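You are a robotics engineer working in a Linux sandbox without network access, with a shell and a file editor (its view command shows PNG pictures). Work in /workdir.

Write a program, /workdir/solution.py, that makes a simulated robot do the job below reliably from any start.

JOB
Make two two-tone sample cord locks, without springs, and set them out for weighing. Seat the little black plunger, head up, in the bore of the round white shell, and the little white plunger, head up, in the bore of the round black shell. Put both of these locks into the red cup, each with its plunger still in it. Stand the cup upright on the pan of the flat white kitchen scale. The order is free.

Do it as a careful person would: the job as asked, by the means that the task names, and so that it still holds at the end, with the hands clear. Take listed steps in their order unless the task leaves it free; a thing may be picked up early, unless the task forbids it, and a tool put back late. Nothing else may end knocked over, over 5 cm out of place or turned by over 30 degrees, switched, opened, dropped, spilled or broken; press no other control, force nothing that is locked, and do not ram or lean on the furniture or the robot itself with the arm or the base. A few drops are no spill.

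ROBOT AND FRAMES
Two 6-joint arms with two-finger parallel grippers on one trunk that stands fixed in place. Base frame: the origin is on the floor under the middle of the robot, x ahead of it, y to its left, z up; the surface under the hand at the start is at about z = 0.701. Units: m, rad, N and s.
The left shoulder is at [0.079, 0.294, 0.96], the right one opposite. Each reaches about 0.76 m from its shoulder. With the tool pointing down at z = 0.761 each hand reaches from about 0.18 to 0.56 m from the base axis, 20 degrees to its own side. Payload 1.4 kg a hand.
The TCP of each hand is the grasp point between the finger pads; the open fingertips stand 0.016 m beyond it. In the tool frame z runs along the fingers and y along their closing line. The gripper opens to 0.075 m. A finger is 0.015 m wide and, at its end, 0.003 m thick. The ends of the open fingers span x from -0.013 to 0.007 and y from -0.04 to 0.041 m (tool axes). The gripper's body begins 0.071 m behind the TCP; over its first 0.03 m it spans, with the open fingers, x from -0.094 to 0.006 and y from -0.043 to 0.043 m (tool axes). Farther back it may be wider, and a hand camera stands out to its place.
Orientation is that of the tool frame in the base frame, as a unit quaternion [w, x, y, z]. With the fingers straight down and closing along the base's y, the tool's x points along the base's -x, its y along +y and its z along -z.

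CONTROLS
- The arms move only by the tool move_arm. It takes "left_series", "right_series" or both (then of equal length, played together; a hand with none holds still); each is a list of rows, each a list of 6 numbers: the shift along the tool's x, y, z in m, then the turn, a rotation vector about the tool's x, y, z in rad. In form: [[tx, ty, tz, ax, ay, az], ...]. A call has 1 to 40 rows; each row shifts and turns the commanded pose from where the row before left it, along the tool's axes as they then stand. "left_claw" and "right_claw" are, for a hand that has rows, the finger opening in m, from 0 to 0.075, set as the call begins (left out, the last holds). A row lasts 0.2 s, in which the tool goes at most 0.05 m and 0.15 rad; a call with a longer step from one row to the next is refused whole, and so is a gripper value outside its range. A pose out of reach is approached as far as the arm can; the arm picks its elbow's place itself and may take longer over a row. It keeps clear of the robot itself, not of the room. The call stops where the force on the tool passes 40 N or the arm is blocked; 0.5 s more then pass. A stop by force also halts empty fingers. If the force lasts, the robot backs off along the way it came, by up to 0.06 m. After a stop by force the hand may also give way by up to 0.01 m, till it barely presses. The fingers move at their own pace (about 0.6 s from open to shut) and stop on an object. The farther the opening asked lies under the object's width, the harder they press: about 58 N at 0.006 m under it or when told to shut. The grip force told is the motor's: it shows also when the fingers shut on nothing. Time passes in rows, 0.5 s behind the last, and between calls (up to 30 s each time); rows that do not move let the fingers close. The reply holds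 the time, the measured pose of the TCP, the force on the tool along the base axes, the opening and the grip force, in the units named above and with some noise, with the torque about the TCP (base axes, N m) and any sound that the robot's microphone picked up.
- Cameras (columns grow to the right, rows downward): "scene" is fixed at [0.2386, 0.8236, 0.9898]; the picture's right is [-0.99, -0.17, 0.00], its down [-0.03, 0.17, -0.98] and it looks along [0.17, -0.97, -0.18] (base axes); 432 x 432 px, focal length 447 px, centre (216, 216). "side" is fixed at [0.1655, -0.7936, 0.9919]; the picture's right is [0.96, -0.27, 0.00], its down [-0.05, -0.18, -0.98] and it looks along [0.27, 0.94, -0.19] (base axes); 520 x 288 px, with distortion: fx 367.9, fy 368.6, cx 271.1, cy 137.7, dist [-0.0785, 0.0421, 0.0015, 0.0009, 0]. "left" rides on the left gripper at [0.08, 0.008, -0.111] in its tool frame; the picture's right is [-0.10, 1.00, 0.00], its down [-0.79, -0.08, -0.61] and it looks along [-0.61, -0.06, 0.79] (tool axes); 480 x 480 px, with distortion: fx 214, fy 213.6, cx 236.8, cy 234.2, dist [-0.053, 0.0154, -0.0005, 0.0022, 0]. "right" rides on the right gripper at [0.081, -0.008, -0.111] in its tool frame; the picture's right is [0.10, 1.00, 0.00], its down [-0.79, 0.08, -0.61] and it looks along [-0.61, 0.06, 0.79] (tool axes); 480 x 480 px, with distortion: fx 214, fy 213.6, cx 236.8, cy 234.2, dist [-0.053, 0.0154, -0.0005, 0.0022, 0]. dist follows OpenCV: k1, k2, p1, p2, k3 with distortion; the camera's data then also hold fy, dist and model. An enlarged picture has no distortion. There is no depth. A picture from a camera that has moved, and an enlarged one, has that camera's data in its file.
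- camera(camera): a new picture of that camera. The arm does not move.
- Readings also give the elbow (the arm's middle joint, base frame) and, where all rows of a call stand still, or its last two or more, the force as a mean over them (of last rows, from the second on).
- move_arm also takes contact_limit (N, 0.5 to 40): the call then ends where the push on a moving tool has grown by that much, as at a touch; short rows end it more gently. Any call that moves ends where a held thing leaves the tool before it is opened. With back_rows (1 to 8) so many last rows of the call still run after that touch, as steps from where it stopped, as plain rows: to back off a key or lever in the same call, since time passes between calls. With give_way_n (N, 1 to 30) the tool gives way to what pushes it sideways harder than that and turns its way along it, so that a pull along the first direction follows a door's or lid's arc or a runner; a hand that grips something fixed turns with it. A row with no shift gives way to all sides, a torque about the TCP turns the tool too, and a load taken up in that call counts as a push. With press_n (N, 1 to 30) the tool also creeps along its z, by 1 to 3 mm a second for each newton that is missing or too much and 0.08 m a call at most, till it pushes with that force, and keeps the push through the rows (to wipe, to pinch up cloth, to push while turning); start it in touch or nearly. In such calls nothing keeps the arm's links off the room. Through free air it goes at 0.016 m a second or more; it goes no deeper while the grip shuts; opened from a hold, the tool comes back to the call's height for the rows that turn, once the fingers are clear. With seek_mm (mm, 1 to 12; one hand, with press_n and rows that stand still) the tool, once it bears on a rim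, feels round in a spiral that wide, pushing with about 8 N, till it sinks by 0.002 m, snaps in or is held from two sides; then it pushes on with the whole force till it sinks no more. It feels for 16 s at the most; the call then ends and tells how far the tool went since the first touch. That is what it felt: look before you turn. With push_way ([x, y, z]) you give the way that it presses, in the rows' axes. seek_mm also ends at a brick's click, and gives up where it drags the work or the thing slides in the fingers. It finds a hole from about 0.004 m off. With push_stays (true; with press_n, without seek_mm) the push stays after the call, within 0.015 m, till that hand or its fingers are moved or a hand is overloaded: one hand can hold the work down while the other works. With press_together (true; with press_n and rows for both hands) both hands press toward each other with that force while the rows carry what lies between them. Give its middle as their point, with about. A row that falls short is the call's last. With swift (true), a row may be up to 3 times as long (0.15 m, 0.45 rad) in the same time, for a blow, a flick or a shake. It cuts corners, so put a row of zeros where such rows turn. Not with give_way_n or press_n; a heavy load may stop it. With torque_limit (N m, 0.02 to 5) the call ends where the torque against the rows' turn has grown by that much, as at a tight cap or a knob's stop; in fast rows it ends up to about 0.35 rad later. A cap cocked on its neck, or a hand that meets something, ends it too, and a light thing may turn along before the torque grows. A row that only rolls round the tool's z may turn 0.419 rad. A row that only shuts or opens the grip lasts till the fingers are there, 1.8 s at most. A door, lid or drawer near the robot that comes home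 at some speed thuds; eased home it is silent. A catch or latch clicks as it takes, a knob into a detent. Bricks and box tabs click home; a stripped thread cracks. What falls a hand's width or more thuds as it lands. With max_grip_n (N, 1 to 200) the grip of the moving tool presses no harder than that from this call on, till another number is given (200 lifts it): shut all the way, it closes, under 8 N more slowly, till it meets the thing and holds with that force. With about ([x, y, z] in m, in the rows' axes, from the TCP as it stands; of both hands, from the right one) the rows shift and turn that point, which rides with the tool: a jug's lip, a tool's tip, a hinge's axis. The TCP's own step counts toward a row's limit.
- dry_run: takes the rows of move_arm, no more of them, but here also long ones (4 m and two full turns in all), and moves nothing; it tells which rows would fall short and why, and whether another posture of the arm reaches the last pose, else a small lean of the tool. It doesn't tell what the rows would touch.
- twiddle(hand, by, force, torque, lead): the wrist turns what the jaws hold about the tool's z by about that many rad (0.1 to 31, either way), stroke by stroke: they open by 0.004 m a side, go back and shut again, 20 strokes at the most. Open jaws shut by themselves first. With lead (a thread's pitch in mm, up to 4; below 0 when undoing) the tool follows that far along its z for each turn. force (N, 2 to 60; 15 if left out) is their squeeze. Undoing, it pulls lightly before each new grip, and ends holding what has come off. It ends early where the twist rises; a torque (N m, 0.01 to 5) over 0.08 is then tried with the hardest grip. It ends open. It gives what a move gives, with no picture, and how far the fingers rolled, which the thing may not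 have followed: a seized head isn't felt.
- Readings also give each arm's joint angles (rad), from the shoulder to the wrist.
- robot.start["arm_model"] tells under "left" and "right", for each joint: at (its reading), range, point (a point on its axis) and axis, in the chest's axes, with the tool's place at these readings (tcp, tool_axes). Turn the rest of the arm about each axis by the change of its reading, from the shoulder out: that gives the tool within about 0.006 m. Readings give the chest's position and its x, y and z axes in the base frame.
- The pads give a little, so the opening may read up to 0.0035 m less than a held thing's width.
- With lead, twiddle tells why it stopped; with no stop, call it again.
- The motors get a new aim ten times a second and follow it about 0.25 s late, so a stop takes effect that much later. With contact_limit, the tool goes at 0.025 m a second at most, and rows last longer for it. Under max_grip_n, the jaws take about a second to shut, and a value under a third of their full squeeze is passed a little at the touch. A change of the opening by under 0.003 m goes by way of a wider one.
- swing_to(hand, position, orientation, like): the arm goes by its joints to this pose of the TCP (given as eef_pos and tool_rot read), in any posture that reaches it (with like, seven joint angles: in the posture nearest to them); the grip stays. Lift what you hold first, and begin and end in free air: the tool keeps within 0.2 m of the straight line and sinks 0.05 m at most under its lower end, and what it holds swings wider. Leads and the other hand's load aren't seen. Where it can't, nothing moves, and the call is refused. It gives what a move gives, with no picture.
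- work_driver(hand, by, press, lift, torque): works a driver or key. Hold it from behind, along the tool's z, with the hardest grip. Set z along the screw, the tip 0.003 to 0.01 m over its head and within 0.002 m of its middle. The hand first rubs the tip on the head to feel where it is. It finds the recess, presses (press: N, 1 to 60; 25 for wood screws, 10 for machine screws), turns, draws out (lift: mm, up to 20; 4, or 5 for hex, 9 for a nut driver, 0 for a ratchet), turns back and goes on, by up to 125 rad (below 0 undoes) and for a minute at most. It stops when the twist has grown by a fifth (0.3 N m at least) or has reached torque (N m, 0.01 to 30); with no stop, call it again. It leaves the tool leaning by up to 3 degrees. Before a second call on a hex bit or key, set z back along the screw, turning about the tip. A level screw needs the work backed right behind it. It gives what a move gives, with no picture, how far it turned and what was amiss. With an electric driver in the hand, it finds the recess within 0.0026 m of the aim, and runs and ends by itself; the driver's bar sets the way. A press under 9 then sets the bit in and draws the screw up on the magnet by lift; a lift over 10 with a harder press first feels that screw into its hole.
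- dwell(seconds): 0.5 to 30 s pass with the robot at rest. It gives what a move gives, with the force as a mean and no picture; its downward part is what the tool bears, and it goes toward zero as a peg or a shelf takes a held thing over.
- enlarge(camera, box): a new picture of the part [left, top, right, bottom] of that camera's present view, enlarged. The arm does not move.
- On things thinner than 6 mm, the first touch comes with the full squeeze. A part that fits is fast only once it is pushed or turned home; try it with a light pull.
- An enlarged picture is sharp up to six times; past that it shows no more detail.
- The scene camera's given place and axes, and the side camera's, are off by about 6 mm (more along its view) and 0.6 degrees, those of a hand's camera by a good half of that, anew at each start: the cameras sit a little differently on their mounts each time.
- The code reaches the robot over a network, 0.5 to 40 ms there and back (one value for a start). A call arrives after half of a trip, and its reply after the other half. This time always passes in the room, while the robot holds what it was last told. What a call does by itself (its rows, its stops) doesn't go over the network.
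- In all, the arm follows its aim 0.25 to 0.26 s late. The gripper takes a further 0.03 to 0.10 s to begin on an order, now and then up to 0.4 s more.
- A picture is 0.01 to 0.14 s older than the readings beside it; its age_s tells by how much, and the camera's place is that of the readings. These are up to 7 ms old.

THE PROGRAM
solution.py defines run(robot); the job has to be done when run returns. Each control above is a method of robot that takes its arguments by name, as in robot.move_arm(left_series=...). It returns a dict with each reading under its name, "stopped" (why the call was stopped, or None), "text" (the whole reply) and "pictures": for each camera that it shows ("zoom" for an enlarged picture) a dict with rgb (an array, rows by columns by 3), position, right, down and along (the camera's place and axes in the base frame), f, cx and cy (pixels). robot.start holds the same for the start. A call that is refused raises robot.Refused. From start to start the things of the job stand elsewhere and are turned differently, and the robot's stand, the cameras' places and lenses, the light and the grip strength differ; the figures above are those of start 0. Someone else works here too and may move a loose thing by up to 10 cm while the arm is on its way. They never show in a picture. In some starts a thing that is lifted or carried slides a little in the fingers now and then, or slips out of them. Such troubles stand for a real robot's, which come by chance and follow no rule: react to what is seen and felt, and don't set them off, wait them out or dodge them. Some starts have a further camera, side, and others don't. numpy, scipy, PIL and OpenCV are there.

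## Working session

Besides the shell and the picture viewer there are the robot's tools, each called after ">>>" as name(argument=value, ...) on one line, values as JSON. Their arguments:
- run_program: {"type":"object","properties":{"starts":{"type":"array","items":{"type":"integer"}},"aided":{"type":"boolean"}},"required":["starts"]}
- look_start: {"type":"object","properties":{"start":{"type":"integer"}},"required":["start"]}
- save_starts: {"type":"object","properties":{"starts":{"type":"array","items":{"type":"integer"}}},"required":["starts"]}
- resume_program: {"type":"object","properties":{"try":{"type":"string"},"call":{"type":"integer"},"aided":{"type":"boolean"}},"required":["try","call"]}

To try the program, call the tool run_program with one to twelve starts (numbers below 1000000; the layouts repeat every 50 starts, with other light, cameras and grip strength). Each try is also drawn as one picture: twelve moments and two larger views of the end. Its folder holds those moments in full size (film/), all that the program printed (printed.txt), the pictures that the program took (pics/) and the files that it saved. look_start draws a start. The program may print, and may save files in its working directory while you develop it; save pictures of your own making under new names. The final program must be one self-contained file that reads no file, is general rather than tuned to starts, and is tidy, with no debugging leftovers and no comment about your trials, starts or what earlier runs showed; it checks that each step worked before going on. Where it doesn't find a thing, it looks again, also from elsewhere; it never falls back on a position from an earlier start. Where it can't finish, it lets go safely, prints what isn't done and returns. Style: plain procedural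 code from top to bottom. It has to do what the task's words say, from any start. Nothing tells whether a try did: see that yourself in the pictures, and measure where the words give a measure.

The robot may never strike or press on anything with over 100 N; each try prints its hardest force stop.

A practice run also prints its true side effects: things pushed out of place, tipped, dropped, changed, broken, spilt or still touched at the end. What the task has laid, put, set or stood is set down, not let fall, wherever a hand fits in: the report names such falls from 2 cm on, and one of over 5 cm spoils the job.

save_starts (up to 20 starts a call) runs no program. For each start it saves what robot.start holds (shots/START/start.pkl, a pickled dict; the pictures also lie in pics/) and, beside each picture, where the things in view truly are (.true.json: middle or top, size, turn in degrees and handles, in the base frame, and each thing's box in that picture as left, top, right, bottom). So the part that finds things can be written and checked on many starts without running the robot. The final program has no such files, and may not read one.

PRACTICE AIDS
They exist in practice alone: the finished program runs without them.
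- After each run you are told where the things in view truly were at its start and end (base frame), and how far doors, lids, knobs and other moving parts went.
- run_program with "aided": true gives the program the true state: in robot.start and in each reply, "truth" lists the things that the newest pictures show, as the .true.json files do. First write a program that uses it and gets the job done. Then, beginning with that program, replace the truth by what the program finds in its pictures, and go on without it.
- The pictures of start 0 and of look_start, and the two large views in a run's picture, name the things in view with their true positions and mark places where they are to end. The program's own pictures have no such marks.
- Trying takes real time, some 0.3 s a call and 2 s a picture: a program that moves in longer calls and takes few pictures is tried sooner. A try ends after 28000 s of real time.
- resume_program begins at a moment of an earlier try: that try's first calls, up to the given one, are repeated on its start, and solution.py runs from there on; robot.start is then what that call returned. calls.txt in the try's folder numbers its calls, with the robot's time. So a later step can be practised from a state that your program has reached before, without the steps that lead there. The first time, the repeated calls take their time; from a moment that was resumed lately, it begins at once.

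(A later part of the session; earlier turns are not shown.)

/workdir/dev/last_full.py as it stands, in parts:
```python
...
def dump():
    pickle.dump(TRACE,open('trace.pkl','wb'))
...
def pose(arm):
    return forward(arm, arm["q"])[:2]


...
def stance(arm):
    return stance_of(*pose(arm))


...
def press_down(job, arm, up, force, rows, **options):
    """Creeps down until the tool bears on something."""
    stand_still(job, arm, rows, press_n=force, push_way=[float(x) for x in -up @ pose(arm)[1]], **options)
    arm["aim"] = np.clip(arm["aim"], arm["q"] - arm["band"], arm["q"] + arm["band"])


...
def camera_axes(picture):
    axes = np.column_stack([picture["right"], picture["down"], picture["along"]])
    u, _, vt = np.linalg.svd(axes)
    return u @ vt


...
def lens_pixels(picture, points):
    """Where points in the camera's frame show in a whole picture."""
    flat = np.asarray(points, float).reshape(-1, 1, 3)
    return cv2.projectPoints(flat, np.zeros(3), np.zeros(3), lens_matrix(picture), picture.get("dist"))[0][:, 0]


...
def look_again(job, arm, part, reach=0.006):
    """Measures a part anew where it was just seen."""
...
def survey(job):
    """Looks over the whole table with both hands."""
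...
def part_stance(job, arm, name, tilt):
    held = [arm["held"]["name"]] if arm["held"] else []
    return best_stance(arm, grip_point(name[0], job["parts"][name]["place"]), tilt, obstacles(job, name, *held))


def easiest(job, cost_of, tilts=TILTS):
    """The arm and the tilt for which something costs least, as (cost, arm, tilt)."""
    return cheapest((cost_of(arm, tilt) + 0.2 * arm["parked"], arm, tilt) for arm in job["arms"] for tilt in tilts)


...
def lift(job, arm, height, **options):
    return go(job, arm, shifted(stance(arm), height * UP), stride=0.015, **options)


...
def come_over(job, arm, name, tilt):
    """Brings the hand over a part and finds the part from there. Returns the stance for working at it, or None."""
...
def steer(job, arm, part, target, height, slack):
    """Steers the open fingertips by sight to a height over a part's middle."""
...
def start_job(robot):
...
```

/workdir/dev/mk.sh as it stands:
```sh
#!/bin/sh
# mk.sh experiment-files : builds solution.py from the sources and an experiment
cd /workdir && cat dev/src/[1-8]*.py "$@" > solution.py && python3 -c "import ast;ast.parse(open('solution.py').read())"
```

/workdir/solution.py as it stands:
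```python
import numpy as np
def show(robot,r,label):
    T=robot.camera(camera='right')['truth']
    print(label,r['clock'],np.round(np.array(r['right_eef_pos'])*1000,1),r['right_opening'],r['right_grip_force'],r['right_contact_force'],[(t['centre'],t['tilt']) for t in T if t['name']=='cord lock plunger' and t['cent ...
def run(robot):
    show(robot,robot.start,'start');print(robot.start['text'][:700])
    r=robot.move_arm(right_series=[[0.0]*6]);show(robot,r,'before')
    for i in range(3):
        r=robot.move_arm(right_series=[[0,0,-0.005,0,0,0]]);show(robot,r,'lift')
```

>>> resume_program(try="runs/031_start0", call=34, aided=true)

```text
start 0: the program ran to its end; ended at 46 s after 9 calls; force stops 0; side effects: white plunger is still touched; picture: runs/033_start0/film.png
truly, at the start (base frame, m): cord lock plunger middle [0.312, -0.017, 0.709], turned -18.0 degrees; shell bore top [0.344, 0.056, 0.702], turned -69.0 degrees; cord lock plunger middle [0.287, -0.134, 0.709], turned 135.0 degrees; shell bore top [0.244, 0.106, 0.702], turned -97.0 degrees; cord lock shell middle [0.244, 0.106, 0.709], turned -97.0 degrees; red cup for rejects middle [0.46, 0.14, 0.734], turned -90.0 degrees; cord lock shell middle [0.344, 0.056, 0.709], turned -69.0 degrees; kitchen scale pan top [0.658, 0.11, 0.719], turned -90.0 degrees; cord lock middle [0.458, 0.279, 0.718], turned 20.0 degrees; cord lock middle [0.473, 0.259, 0.718], turned -3.0 degrees; captive push button middle [0.459, 0.301, 0.724], slid to -0.0 (shut 0.0, open 0.003); cord lock middle [0.491, 0.259, 0.718], turned -14.0 degrees; cord lock middle [0.459, 0.301, 0.717], turned -157.0 degrees; captive push button middle [0.493, 0.266, 0.716], slid to -0.0 (shut 0.0, open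 0.003); cord lock middle [0.489, 0.298, 0.718], turned 122.0 degrees; cord lock middle [0.463, 0.326, 0.718], turned 151.0 degrees
truly, at the end (base frame, m): cord lock plunger middle [0.312, -0.017, 0.709], turned -18.0 degrees; shell bore top [0.344, 0.056, 0.702], turned -69.0 degrees; cord lock plunger middle [0.287, -0.133, 0.706], turned 134.0 degrees; shell bore top [0.244, 0.106, 0.702], turned -97.0 degrees; cord lock shell middle [0.244, 0.106, 0.709], turned -97.0 degrees; red cup for rejects middle [0.46, 0.14, 0.734], turned -90.0 degrees; cord lock shell middle [0.344, 0.056, 0.709], turned -69.0 degrees; kitchen scale pan top [0.658, 0.11, 0.719], turned -90.0 degrees; plastic box middle [0.541, -0.15, 0.74], turned -57.0 degrees; captive push button middle [0.459, 0.301, 0.724], slid to -0.0 (shut 0.0, open 0.003); cord lock middle [0.463, 0.326, 0.718], turned 151.0 degrees; cord lock middle [0.477, 0.348, 0.718], turned -66.0 degrees; cord lock middle [0.459, 0.301, 0.717], turned -157.0 degrees; cord lock middle [0.482, 0.324, 0.718], turned 180.0 degrees; cord lock middle [0.458, 0.279, 0.718], turned 20.0 degrees; cord lock middle [0.5, 0.333, 0.717], turned 16.0 degrees
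truly, parts that move: captive push button slides from 0 (shut) to 3 (open) mm: -0 at the start, -0 to -0 on the way, -0 at the end
start 43.2 [ 282.2 -140.7  725. ] 0.0083 31.4 [-0.9, -1.5, 2.0] [([0.287, -0.133, 0.706], 4)]
clock: 43.2
left_eef_pos: [0.3012, 0.3977, 0.9652]
left_tool_rot: [0.003, -0.15, 0.989, 0.0]
left_contact_force: [2.2, 0.3, 0.5]
left_mean force: [2.67, 0.55, 0.68]
left_ft_torque: [0.08, -0.01, 0.04]
left_opening: 0.075
left_grip_force: 0.0
left_joint angles: [-0.374, 0.119, 0.0, 1.758, 1.26, 1.569, -0.072]
left_elbow: [0.1079, 0.319, 1.222]
right_eef_pos: [0.2822, -0.1407, 0.725]
right_tool_rot: [0.047, -0.446, 0.894, 0.023]
right_contact_force: [-0.9, -1.5, 2.0]
right_mean force: [-0.28, -0.99, 1.53]
right_ft_torque: [0.0, 0.19, -0.02]
right_opening: 0.0083
right_grip_force: 31.4
right_joint angles: [0.648, 0.559, 0.0, 2.276, 0.208, 1.541, -0.276]
right_elbow: [0.1871, -0.203, 1.1841]
rig
before 44.0 [ 282.2 -140.7  725. ] 0.0083 31.3 [-1.1, -0.7, 1.6] [([0.287, -0.133, 0.706], 4)]
lift 44.7 [ 282.1 -140.7  725.2] 0.0083 31.6 [0.3, -0.3, -3.8] [([0.287, -0.133, 0.706], 4)]
lift 45.4 [ 282.1 -141.5  725.4] 0.0083 31.0 [3.5, 2.1, -9.1] [([0.287, -0.133, 0.706], 4)]
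lift 46.1 [ 281.6 -141.5  725.6] 0.0083 31.9 [3.1, 2.1, -14.1] [([0.287, -0.133, 0.706], 4)]
```

>>> resume_program(try="runs/031_start0", call=35, aided=true)

```text
start 0: the program ran to its end; ended at 47 s after 9 calls; force stops 0; side effects: none; picture: runs/034_start0/film.png
truly, at the start (base frame, m): cord lock plunger middle [0.312, -0.017, 0.709], turned -18.0 degrees; shell bore top [0.344, 0.056, 0.702], turned -69.0 degrees; cord lock plunger middle [0.287, -0.134, 0.709], turned 135.0 degrees; shell bore top [0.244, 0.106, 0.702], turned -97.0 degrees; cord lock shell middle [0.244, 0.106, 0.709], turned -97.0 degrees; red cup for rejects middle [0.46, 0.14, 0.734], turned -90.0 degrees; cord lock shell middle [0.344, 0.056, 0.709], turned -69.0 degrees; kitchen scale pan top [0.658, 0.11, 0.719], turned -90.0 degrees; cord lock middle [0.458, 0.279, 0.718], turned 20.0 degrees; cord lock middle [0.473, 0.259, 0.718], turned -3.0 degrees; captive push button middle [0.459, 0.301, 0.724], slid to -0.0 (shut 0.0, open 0.003); cord lock middle [0.491, 0.259, 0.718], turned -14.0 degrees; cord lock middle [0.459, 0.301, 0.717], turned -157.0 degrees; captive push button middle [0.493, 0.266, 0.716], slid to -0.0 (shut 0.0, open 0.003); cord lock middle [0.489, 0.298, 0.718], turned 122.0 degrees; cord lock middle [0.463, 0.326, 0.718], turned 151.0 degrees
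truly, at the end (base frame, m): cord lock plunger middle [0.312, -0.017, 0.709], turned -18.0 degrees; shell bore top [0.344, 0.056, 0.702], turned -69.0 degrees; cord lock plunger middle [0.287, -0.133, 0.706], turned 133.0 degrees; shell bore top [0.244, 0.106, 0.702], turned -97.0 degrees; cord lock shell middle [0.244, 0.106, 0.709], turned -97.0 degrees; red cup for rejects middle [0.46, 0.14, 0.734], turned -90.0 degrees; cord lock shell middle [0.344, 0.056, 0.709], turned -69.0 degrees; kitchen scale pan top [0.658, 0.11, 0.719], turned -90.0 degrees; plastic box middle [0.541, -0.15, 0.74], turned -57.0 degrees; captive push button middle [0.459, 0.301, 0.724], slid to -0.0 (shut 0.0, open 0.003); cord lock middle [0.463, 0.326, 0.718], turned 151.0 degrees; cord lock middle [0.477, 0.348, 0.718], turned -66.0 degrees; cord lock middle [0.459, 0.301, 0.717], turned -157.0 degrees; cord lock middle [0.482, 0.324, 0.718], turned 180.0 degrees; cord lock middle [0.458, 0.279, 0.718], turned 20.0 degrees; cord lock middle [0.5, 0.333, 0.717], turned 16.0 degrees
truly, parts that move: captive push button slides from 0 (shut) to 3 (open) mm: -0 at the start, -0 to -0 on the way, -0 at the end; kitchen scale tare button slides from 0 (shut) to 2 (open) mm: -0 at the start, -0 to -0 on the way, -0 at the end
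start 44.1 [ 281.8 -141.3  726.3] 0.0084 31.9 [8.7, 5.0, -30.1] [([0.287, -0.133, 0.706], 4)]
clock: 44.1
left_eef_pos: [0.3012, 0.3977, 0.9652]
left_tool_rot: [0.003, -0.15, 0.989, 0.0]
left_contact_force: [2.2, 0.3, 0.5]
left_ft_torque: [0.05, 0.0, 0.08]
left_opening: 0.075
left_grip_force: 0.1
left_joint angles: [-0.374, 0.119, 0.0, 1.758, 1.26, 1.569, -0.072]
left_elbow: [0.108, 0.319, 1.222]
right_eef_pos: [0.2818, -0.1413, 0.7263]
right_tool_rot: [0.046, -0.446, 0.893, 0.024]
right_contact_force: [8.7, 5.0, -30.1]
right_ft_torque: [-0.15, 0.3, -0.05]
right_opening: 0.0084
right_grip_force: 31.9
right_joint angles: [0.648, 0.553, 0.0, 2.276, 0.215, 1.541, -0.278]
right_elbow: [0.187, -0.2041, 1.185]
right joints allow a turn about the tool's z of: [2.443, -1.745]
chest position:
before 44.9 [ 281.7 -141.3  726.2] 0.0084 31.8 [7.9, 5.1, -29.3] [([0.287, -0.133, 0.706], 4)]
lift 46.0 [ 290.8 -134.8  760.9] 0.0 44.6 [-0.5, 0.0, 0.1] [([0.287, -0.133, 0.706], 1)]
lift 46.8 [ 287.5 -137.6  761.7] 0.0 44.9 [0.4, 0.7, -2.9] [([0.287, -0.133, 0.706], 1)]
lift 47.5 [ 287.1 -138.5  766.7] 0.0 44.5 [3.0, 3.3, -2.9] [([0.287, -0.133, 0.706], 1)]
```

```bash
cd /workdir; cp dev/last_full.py solution.py; cat dev/sheet.py | head -20; python3 dev/sheet.py 4 400 runs/031_start0/pics/031_zoom.png runs/031_start0/pics/033_zoom.png runs/031_start0/pics/037_zoom.png runs/031_start0/pics/052_zoom.png; sed -n 28,42p runs/031_start6/calls.txt
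```

```text
import sys,cv2,numpy as np,os
# sheet.py cols size files...
cols=int(sys.argv[1]);S=int(sys.argv[2]);ims=[]
for f in sys.argv[3:]:
    a=cv2.imread(f);k=S/max(a.shape[:2]);a=cv2.resize(a,None,fx=k,fy=k,interpolation=cv2.INTER_AREA if k<1 else cv2.INTER_CUBIC)
    im=np.zeros((S,S,3),np.uint8);im[:a.shape[0],:a.shape[1]]=a[:S,:S]
    t=f.split('/')
    cv2.putText(im,(t[1].split('start')[-1]+' ' if len(t)>3 else '')+os.path.basename(f)[:-4],(3,14),0,0.45,(0,200,0),1);ims.append(im)
while len(ims)%cols: ims.append(np.zeros((S,S,3),np.uint8))
cv2.imwrite('view/sheet.png',np.vstack([np.hstack(ims[i:i+cols]) for i in range(0,len(ims),cols)]))
28 35.5 s enlarge
29 38.0 s move_arm
30 38.0 s enlarge
31 39.4 s move_arm
32 39.4 s enlarge
33 40.4 s move_arm
34 40.4 s enlarge
35 41.3 s move_arm
36 41.3 s enlarge
37 44.7 s move_arm
38 46.0 s move_arm
39 47.1 s move_arm
40 57.3 s move_arm
41 57.4 s enlarge
42 57.6 s enlarge[ WARN:0@0.043] global loadsave.cpp:275 findDecoder imread_('runs/031_start0/pics/033_zoom.png'): can't open/read file: check file path/integrity
Traceback (most recent call last):
  File "/workdir/dev/sheet.py", line 5, in <module>
    a=cv2.imread(f);k=S/max(a.shape[:2]);a=cv2.resize(a,None,fx=k,fy=k,interpolation=cv2.INTER_AREA if k<1 else cv2.INTER_CUBIC)
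                            ^^^^^^^
AttributeError: 'NoneType' object has no attribute 'shape'
```

View /workdir/view/sheet.png

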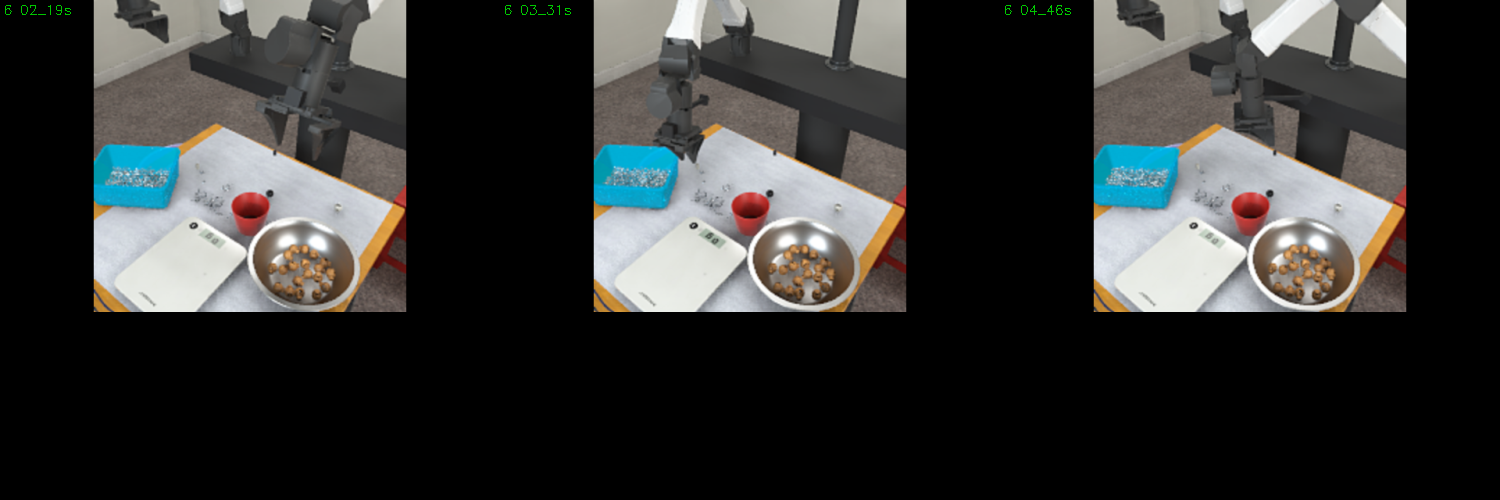

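```bash
cd /workdir; cat dev/tr.py; python3 dev/tr.py runs/031_start0 11,12,13 x 240 400; cp view/a.png view/b.png; python3 dev/tr.py runs/031_start6 15,16,17,19 x 240 400; python3 -c "
import cv2,numpy as np
a,b=cv2.imread('view/b.png'),cv2.imread('view/a.png');w=max(a.shape[1],b.shape[1])
p=lambda x:np.pad(x,((0,0),(0,w-x.shape[1]),(0,0)))
cv2.imwrite('view/a.png',np.vstack([p(a),p(b)]))"
```

```text
# tr.py rundir [first [last [halfwidth]]]
import sys,pickle,cv2,numpy as np
T=pickle.load(open(sys.argv[1]+'/trace.pkl','rb'))
a=sys.argv[2:]
idx=[int(x) for x in a[0].split(',')] if a and ',' in a[0] else range(len(T))[int(a[0]) if a else 0:int(a[1]) if len(a)>1 else None]
w=int(a[2]) if len(a)>2 else 130;S=int(a[3]) if len(a)>3 else 260
ims=[]
for i in idx:
    t=T[i];at=t['at'];c=(at.mean(0) if len(at) else np.array([240,240])).round().astype(int).clip(0,479)
    im=cv2.copyMakeBorder(t['picture']['rgb'][...,::-1],w,w,w,w,0)[c[1]:c[1]+2*w,c[0]:c[0]+2*w]
    k=S/(2*w);im=cv2.resize((255*(im/255.)**0.7).astype(np.uint8),(S,S),interpolation=cv2.INTER_CUBIC if k>1 else cv2.INTER_AREA)
    for p in at[::2]: cv2.circle(im,tuple(np.round((p-c+w+0.5)*k-0.5).astype(int)),0,(0,0,255),-1)
    cv2.putText(im,f"{i} {t['kind']}",(3,14),0,0.45,(0,200,0),1);ims.append(im)
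cols=min(1600//S,len(ims))
while len(ims)%cols: ims.append(ims[0]*0)
cv2.imwrite('view/a.png',np.vstack([np.hstack(ims[i:i+cols]) for i in range(0,len(ims),cols)]));print(len(T))
313
121
```

View /workdir/view/a.png

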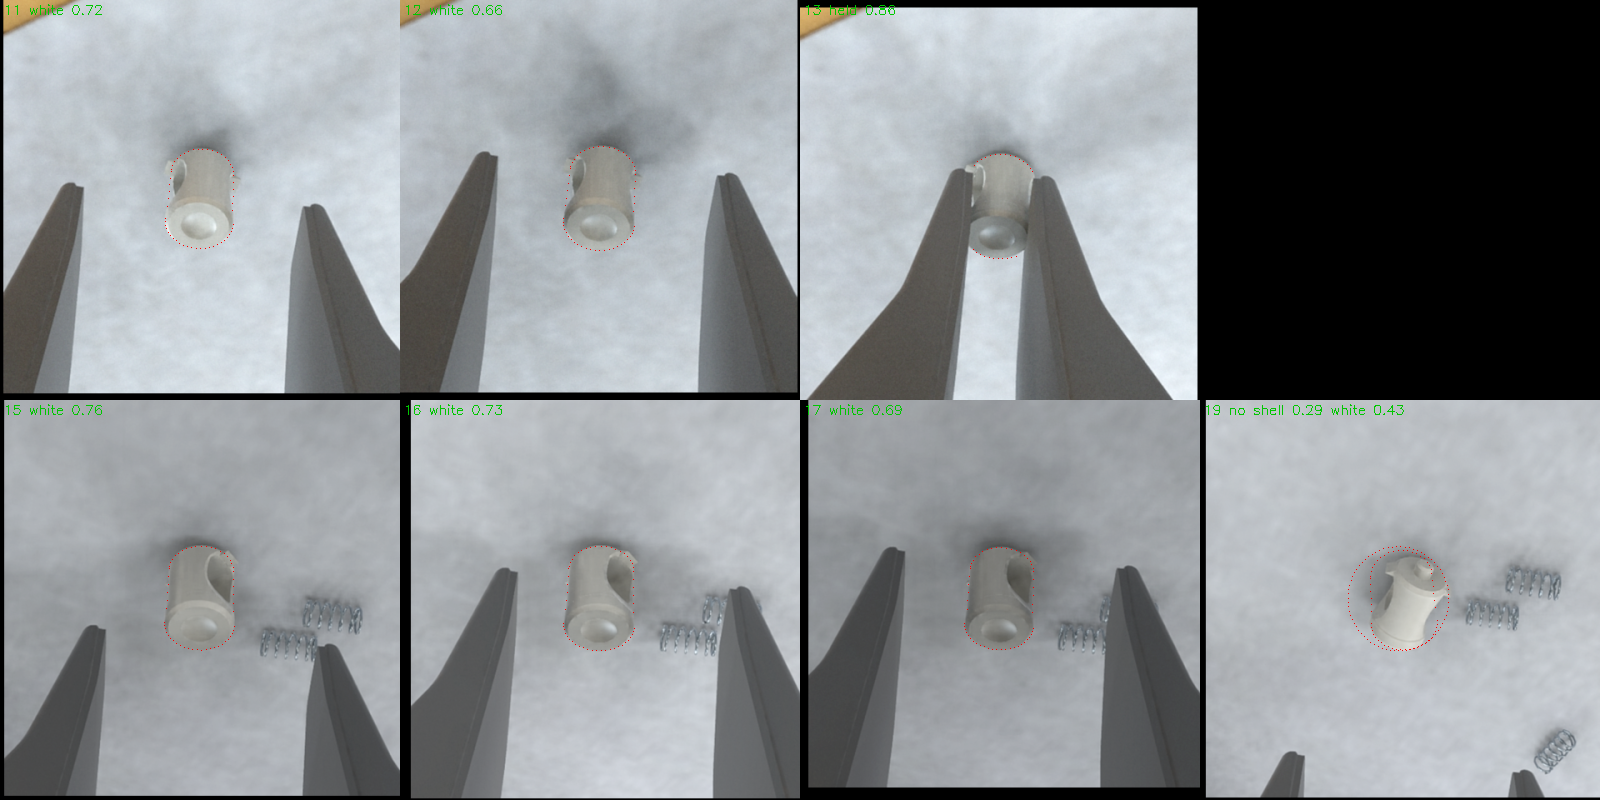

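```bash
cd /workdir; cat > dev/exp_e.py <<'E'
def run(robot):
    import json
    job={"robot":robot,"reply":robot.start}
    st=dict(robot.start)
    r=robot.move_arm(right_series=[[0.0]*6])
    print(r['right_eef_pos'],r['right_opening'])
    for cam in ('scene','side'):
        try:
            p=robot.camera(camera=cam)['pictures'][cam]
            P=np.array([0.445,-0.139,0.712]);l=(P-p['position'])@camera_axes(p);u,v=lens_pixels(p,l)[0]
            robot.enlarge(camera=cam,box=[int(u-25),int(v-25),int(u+25),int(v+25)])
        except Exception as e: print(e)
    R=Rotation.from_quat(np.roll(r['right_tool_rot'],-1)).as_matrix()
    for i in range(3):
        r=robot.move_arm(right_series=[[0.0]*6]*8,press_n=2,push_way=[float(x) for x in -UP@R])
        print(r['right_eef_pos'],r['right_contact_force'])
    robot.camera(camera='right')
E
dev/mk.sh dev/exp_e.py
```

```text
(no output)
```

>>> resume_program(try="runs/031_start6", call=36, aided=true)

```text
start 6: the program ran to its end; ended at 49 s after 9 calls; force stops 0; side effects: spring is still touched; spring box is still touched; picture: runs/035_start6/film.png
truly, at the start (base frame, m): cord lock plunger middle [0.272, -0.01, 0.709], turned 53.0 degrees; shell bore top [0.353, 0.225, 0.702], turned 18.0 degrees; cord lock plunger middle [0.445, -0.139, 0.709], turned 155.0 degrees; shell bore top [0.411, 0.072, 0.702], turned -118.0 degrees; cord lock shell middle [0.411, 0.072, 0.709], turned -118.0 degrees; red cup for rejects middle [0.515, 0.093, 0.734], turned -168.0 degrees; cord lock shell middle [0.353, 0.225, 0.709], turned 18.0 degrees; kitchen scale pan top [0.708, 0.06, 0.719], turned -90.0 degrees; captive push button middle [0.509, 0.251, 0.724], slid to -0.0 (shut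 0.0, open 0.003); cord lock middle [0.508, 0.229, 0.718], turned 20.0 degrees; cord lock middle [0.509, 0.251, 0.717], turned -157.0 degrees; cord lock middle [0.513, 0.276, 0.718], turned 151.0 degrees; cord lock middle [0.523, 0.209, 0.718], turned -3.0 degrees; cord lock middle [0.527, 0.298, 0.718], turned -66.0 degrees; cord lock middle [0.532, 0.274, 0.718], turned 180.0 degrees; cord lock middle [0.539, 0.248, 0.718], turned 122.0 degrees
truly, at the end (base frame, m): cord lock plunger middle [0.272, -0.01, 0.709], turned 53.0 degrees; shell bore top [0.353, 0.225, 0.702], turned 18.0 degrees; cord lock plunger middle [0.445, -0.139, 0.709], turned 155.0 degrees; shell bore top [0.411, 0.072, 0.702], turned -118.0 degrees; cord lock shell middle [0.411, 0.072, 0.709], turned -118.0 degrees; red cup for rejects middle [0.515, 0.093, 0.734], turned -168.0 degrees; cord lock shell middle [0.353, 0.225, 0.709], turned 18.0 degrees; kitchen scale pan top [0.708, 0.06, 0.719], turned -90.0 degrees; small spring middle [0.444, -0.116, 0.703], turned -162.0 degrees; small spring middle [0.504, -0.078, 0.703], turned 122.0 degrees; small spring middle [0.509, -0.071, 0.703], turned 46.0 degrees; small spring middle [0.502, -0.06, 0.703], turned -179.0 degrees; small spring middle [0.518, -0.073, 0.703], turned -5.0 degrees; small spring middle [0.456, -0.04, 0.703], turned 176.0 degrees; small spring middle [0.525, -0.072, 0.703], turned -15.0 degrees; small spring middle [0.446, -0.032, 0.703], turned -4.0 degrees
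truly, parts that move: captive push button slides from 0 (shut) to 3 (open) mm: -0 at the start, -0 to -0 on the way, -0 at the end; kitchen scale tare button slides from 0 (shut) to 2 (open) mm: -0 at the start, -0 to -0 on the way, -0 at the end
[0.44, -0.1336, 0.73] 0.0304
[0.4422, -0.1336, 0.7269] [-1.4, -0.4, 4.1]
[0.4448, -0.1328, 0.7226] [-2.1, 0.2, 5.8]
[0.4449, -0.1328, 0.7222] [-3.9, -0.5, 6.8]
```

```bash
cd /workdir; ls runs/035_start6/pics runs/035_start6/film; python3 dev/sheet.py 3 500 $(ls runs/035_start6/pics/*zoom.png) $(ls runs/035_start6/pics/*right.png | tail -1)
```

```text
runs/035_start6/film:
00_0s.png
01_5s.png
02_10s.png
03_10s.png
04_16s.png
05_21s.png
06_32s.png
07_38s.png
08_42s.png
09_42s.png
10_49s.png
11_49s.png

runs/035_start6/pics:
043_zoom.json
043_zoom.png
045_scene.json
045_scene.png
046_zoom.json
046_zoom.png
047_side.json
047_side.png
048_zoom.json
048_zoom.png
053_right.json
053_right.png
```

View /workdir/view/sheet.png

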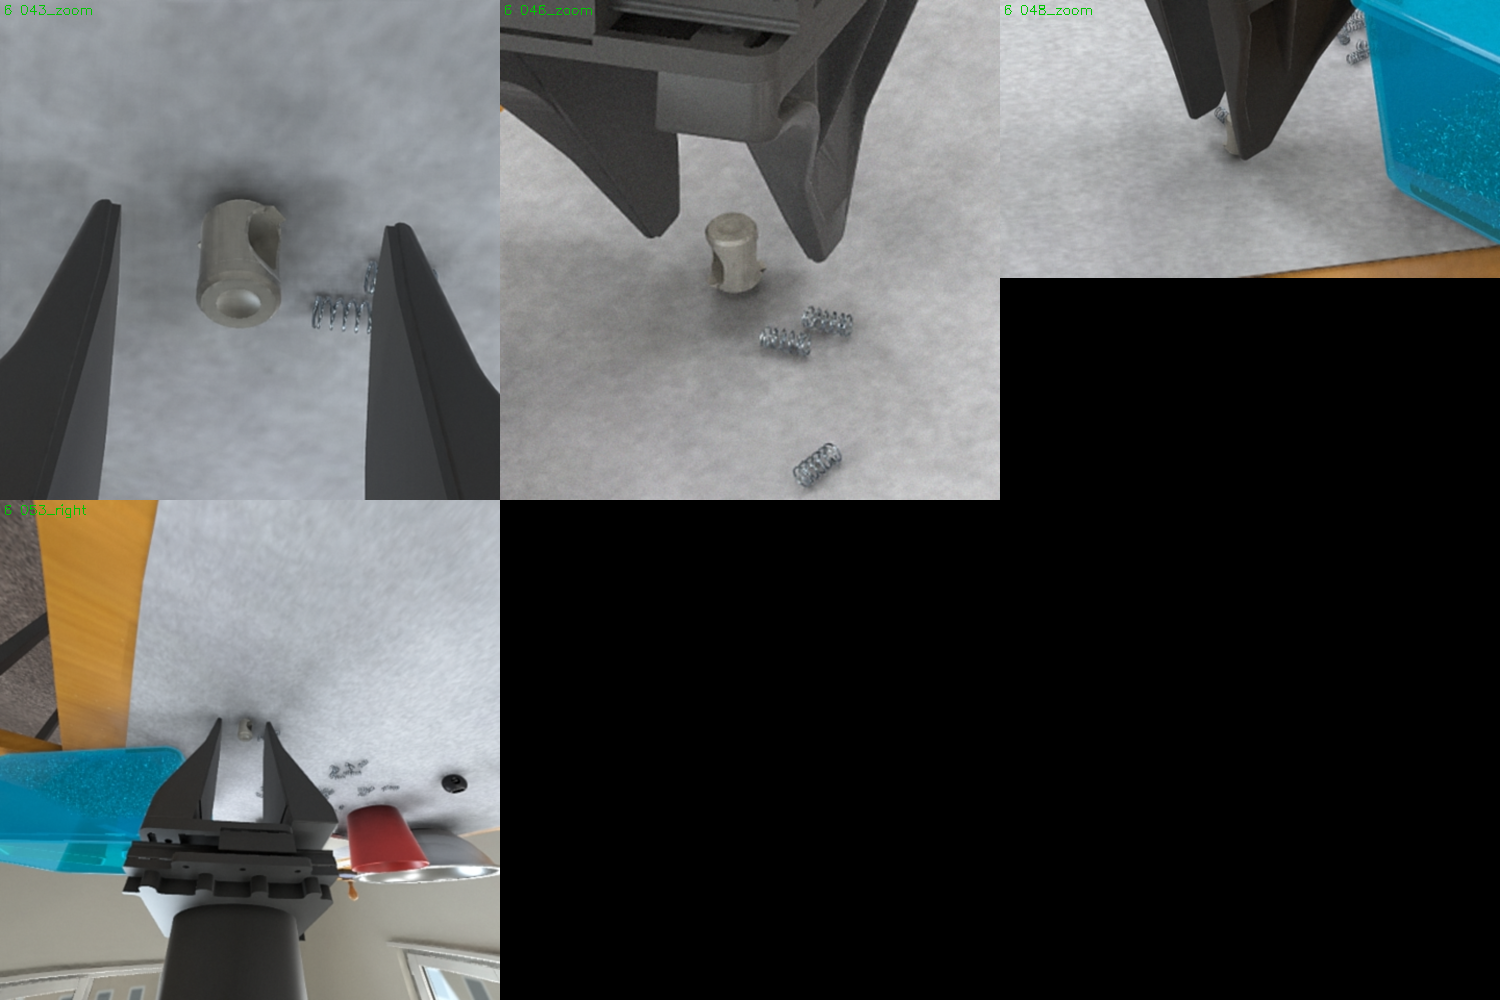

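```bash
cd /workdir
cat > dev/exp_e.py <<'E'
def tz(job,arm,P):
    T=job['robot'].camera(camera=arm['hand'])['truth']
    t=min((t for t in T if t['name'].startswith('cord lock ')),key=lambda t:np.linalg.norm(t['centre']-P))
    return np.round(np.array(t['centre'])*1000).astype(int).tolist(),t['tilt']
DATA=[]
def run(robot):
    job=start_job(robot)
    try:
        survey(job)
        for name in PARTS:
            if name not in job['parts']: log(job,'MISSING',name);continue
            cost,arm,tilt=easiest(job,lambda arm,tilt:part_stance(job,arm,name,tilt)[0]+3*tilt**2,STEEP_TILTS)
            was=arm['eye'].copy()
            target=come_over(job,arm,name,tilt)
            if target is None: log(job,'NOT',name);continue
            if np.any(was!=arm['eye']): log(job,'EYE',arm['hand'],(arm['eye']-was)*1000,arm['opening']*1000)
            part=dict(job['parts'][name])
            if steer(job,arm,part,target,-0.003,(0.002,0.002,0.002)):
                for _ in range(4):
                    before=stance(arm)[2];press_down(job,arm,UP,2,6)
                    if before-stance(arm)[2]<0.0008: break
                if look_again(job,arm,part,0.008):
                    place,axes=pose(arm)
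                    C=np.array([[x,y*(arm['opening']/2+0.001),TIP] for x in(-0.006,0.006) for y in(-1,1)])@axes.T+place
                    h=(part['place']-C)@part['up']-STANDS[name[0]]
                    log(job,'TOUCH',arm['hand'],name,tilt,h*1000,part['up']*57,part['share'])
                    DATA.append(dict(name=name,picture=TRACE[-1]['picture'],C=C,part=dict(part),hand=arm['hand'],opening=arm['opening']))
            lift(job,arm,HOVER)
    finally:
        dump();pickle.dump(DATA,open('data.pkl','wb'))
E
dev/mk.sh dev/exp_e.py
```

```text
(no output)
```

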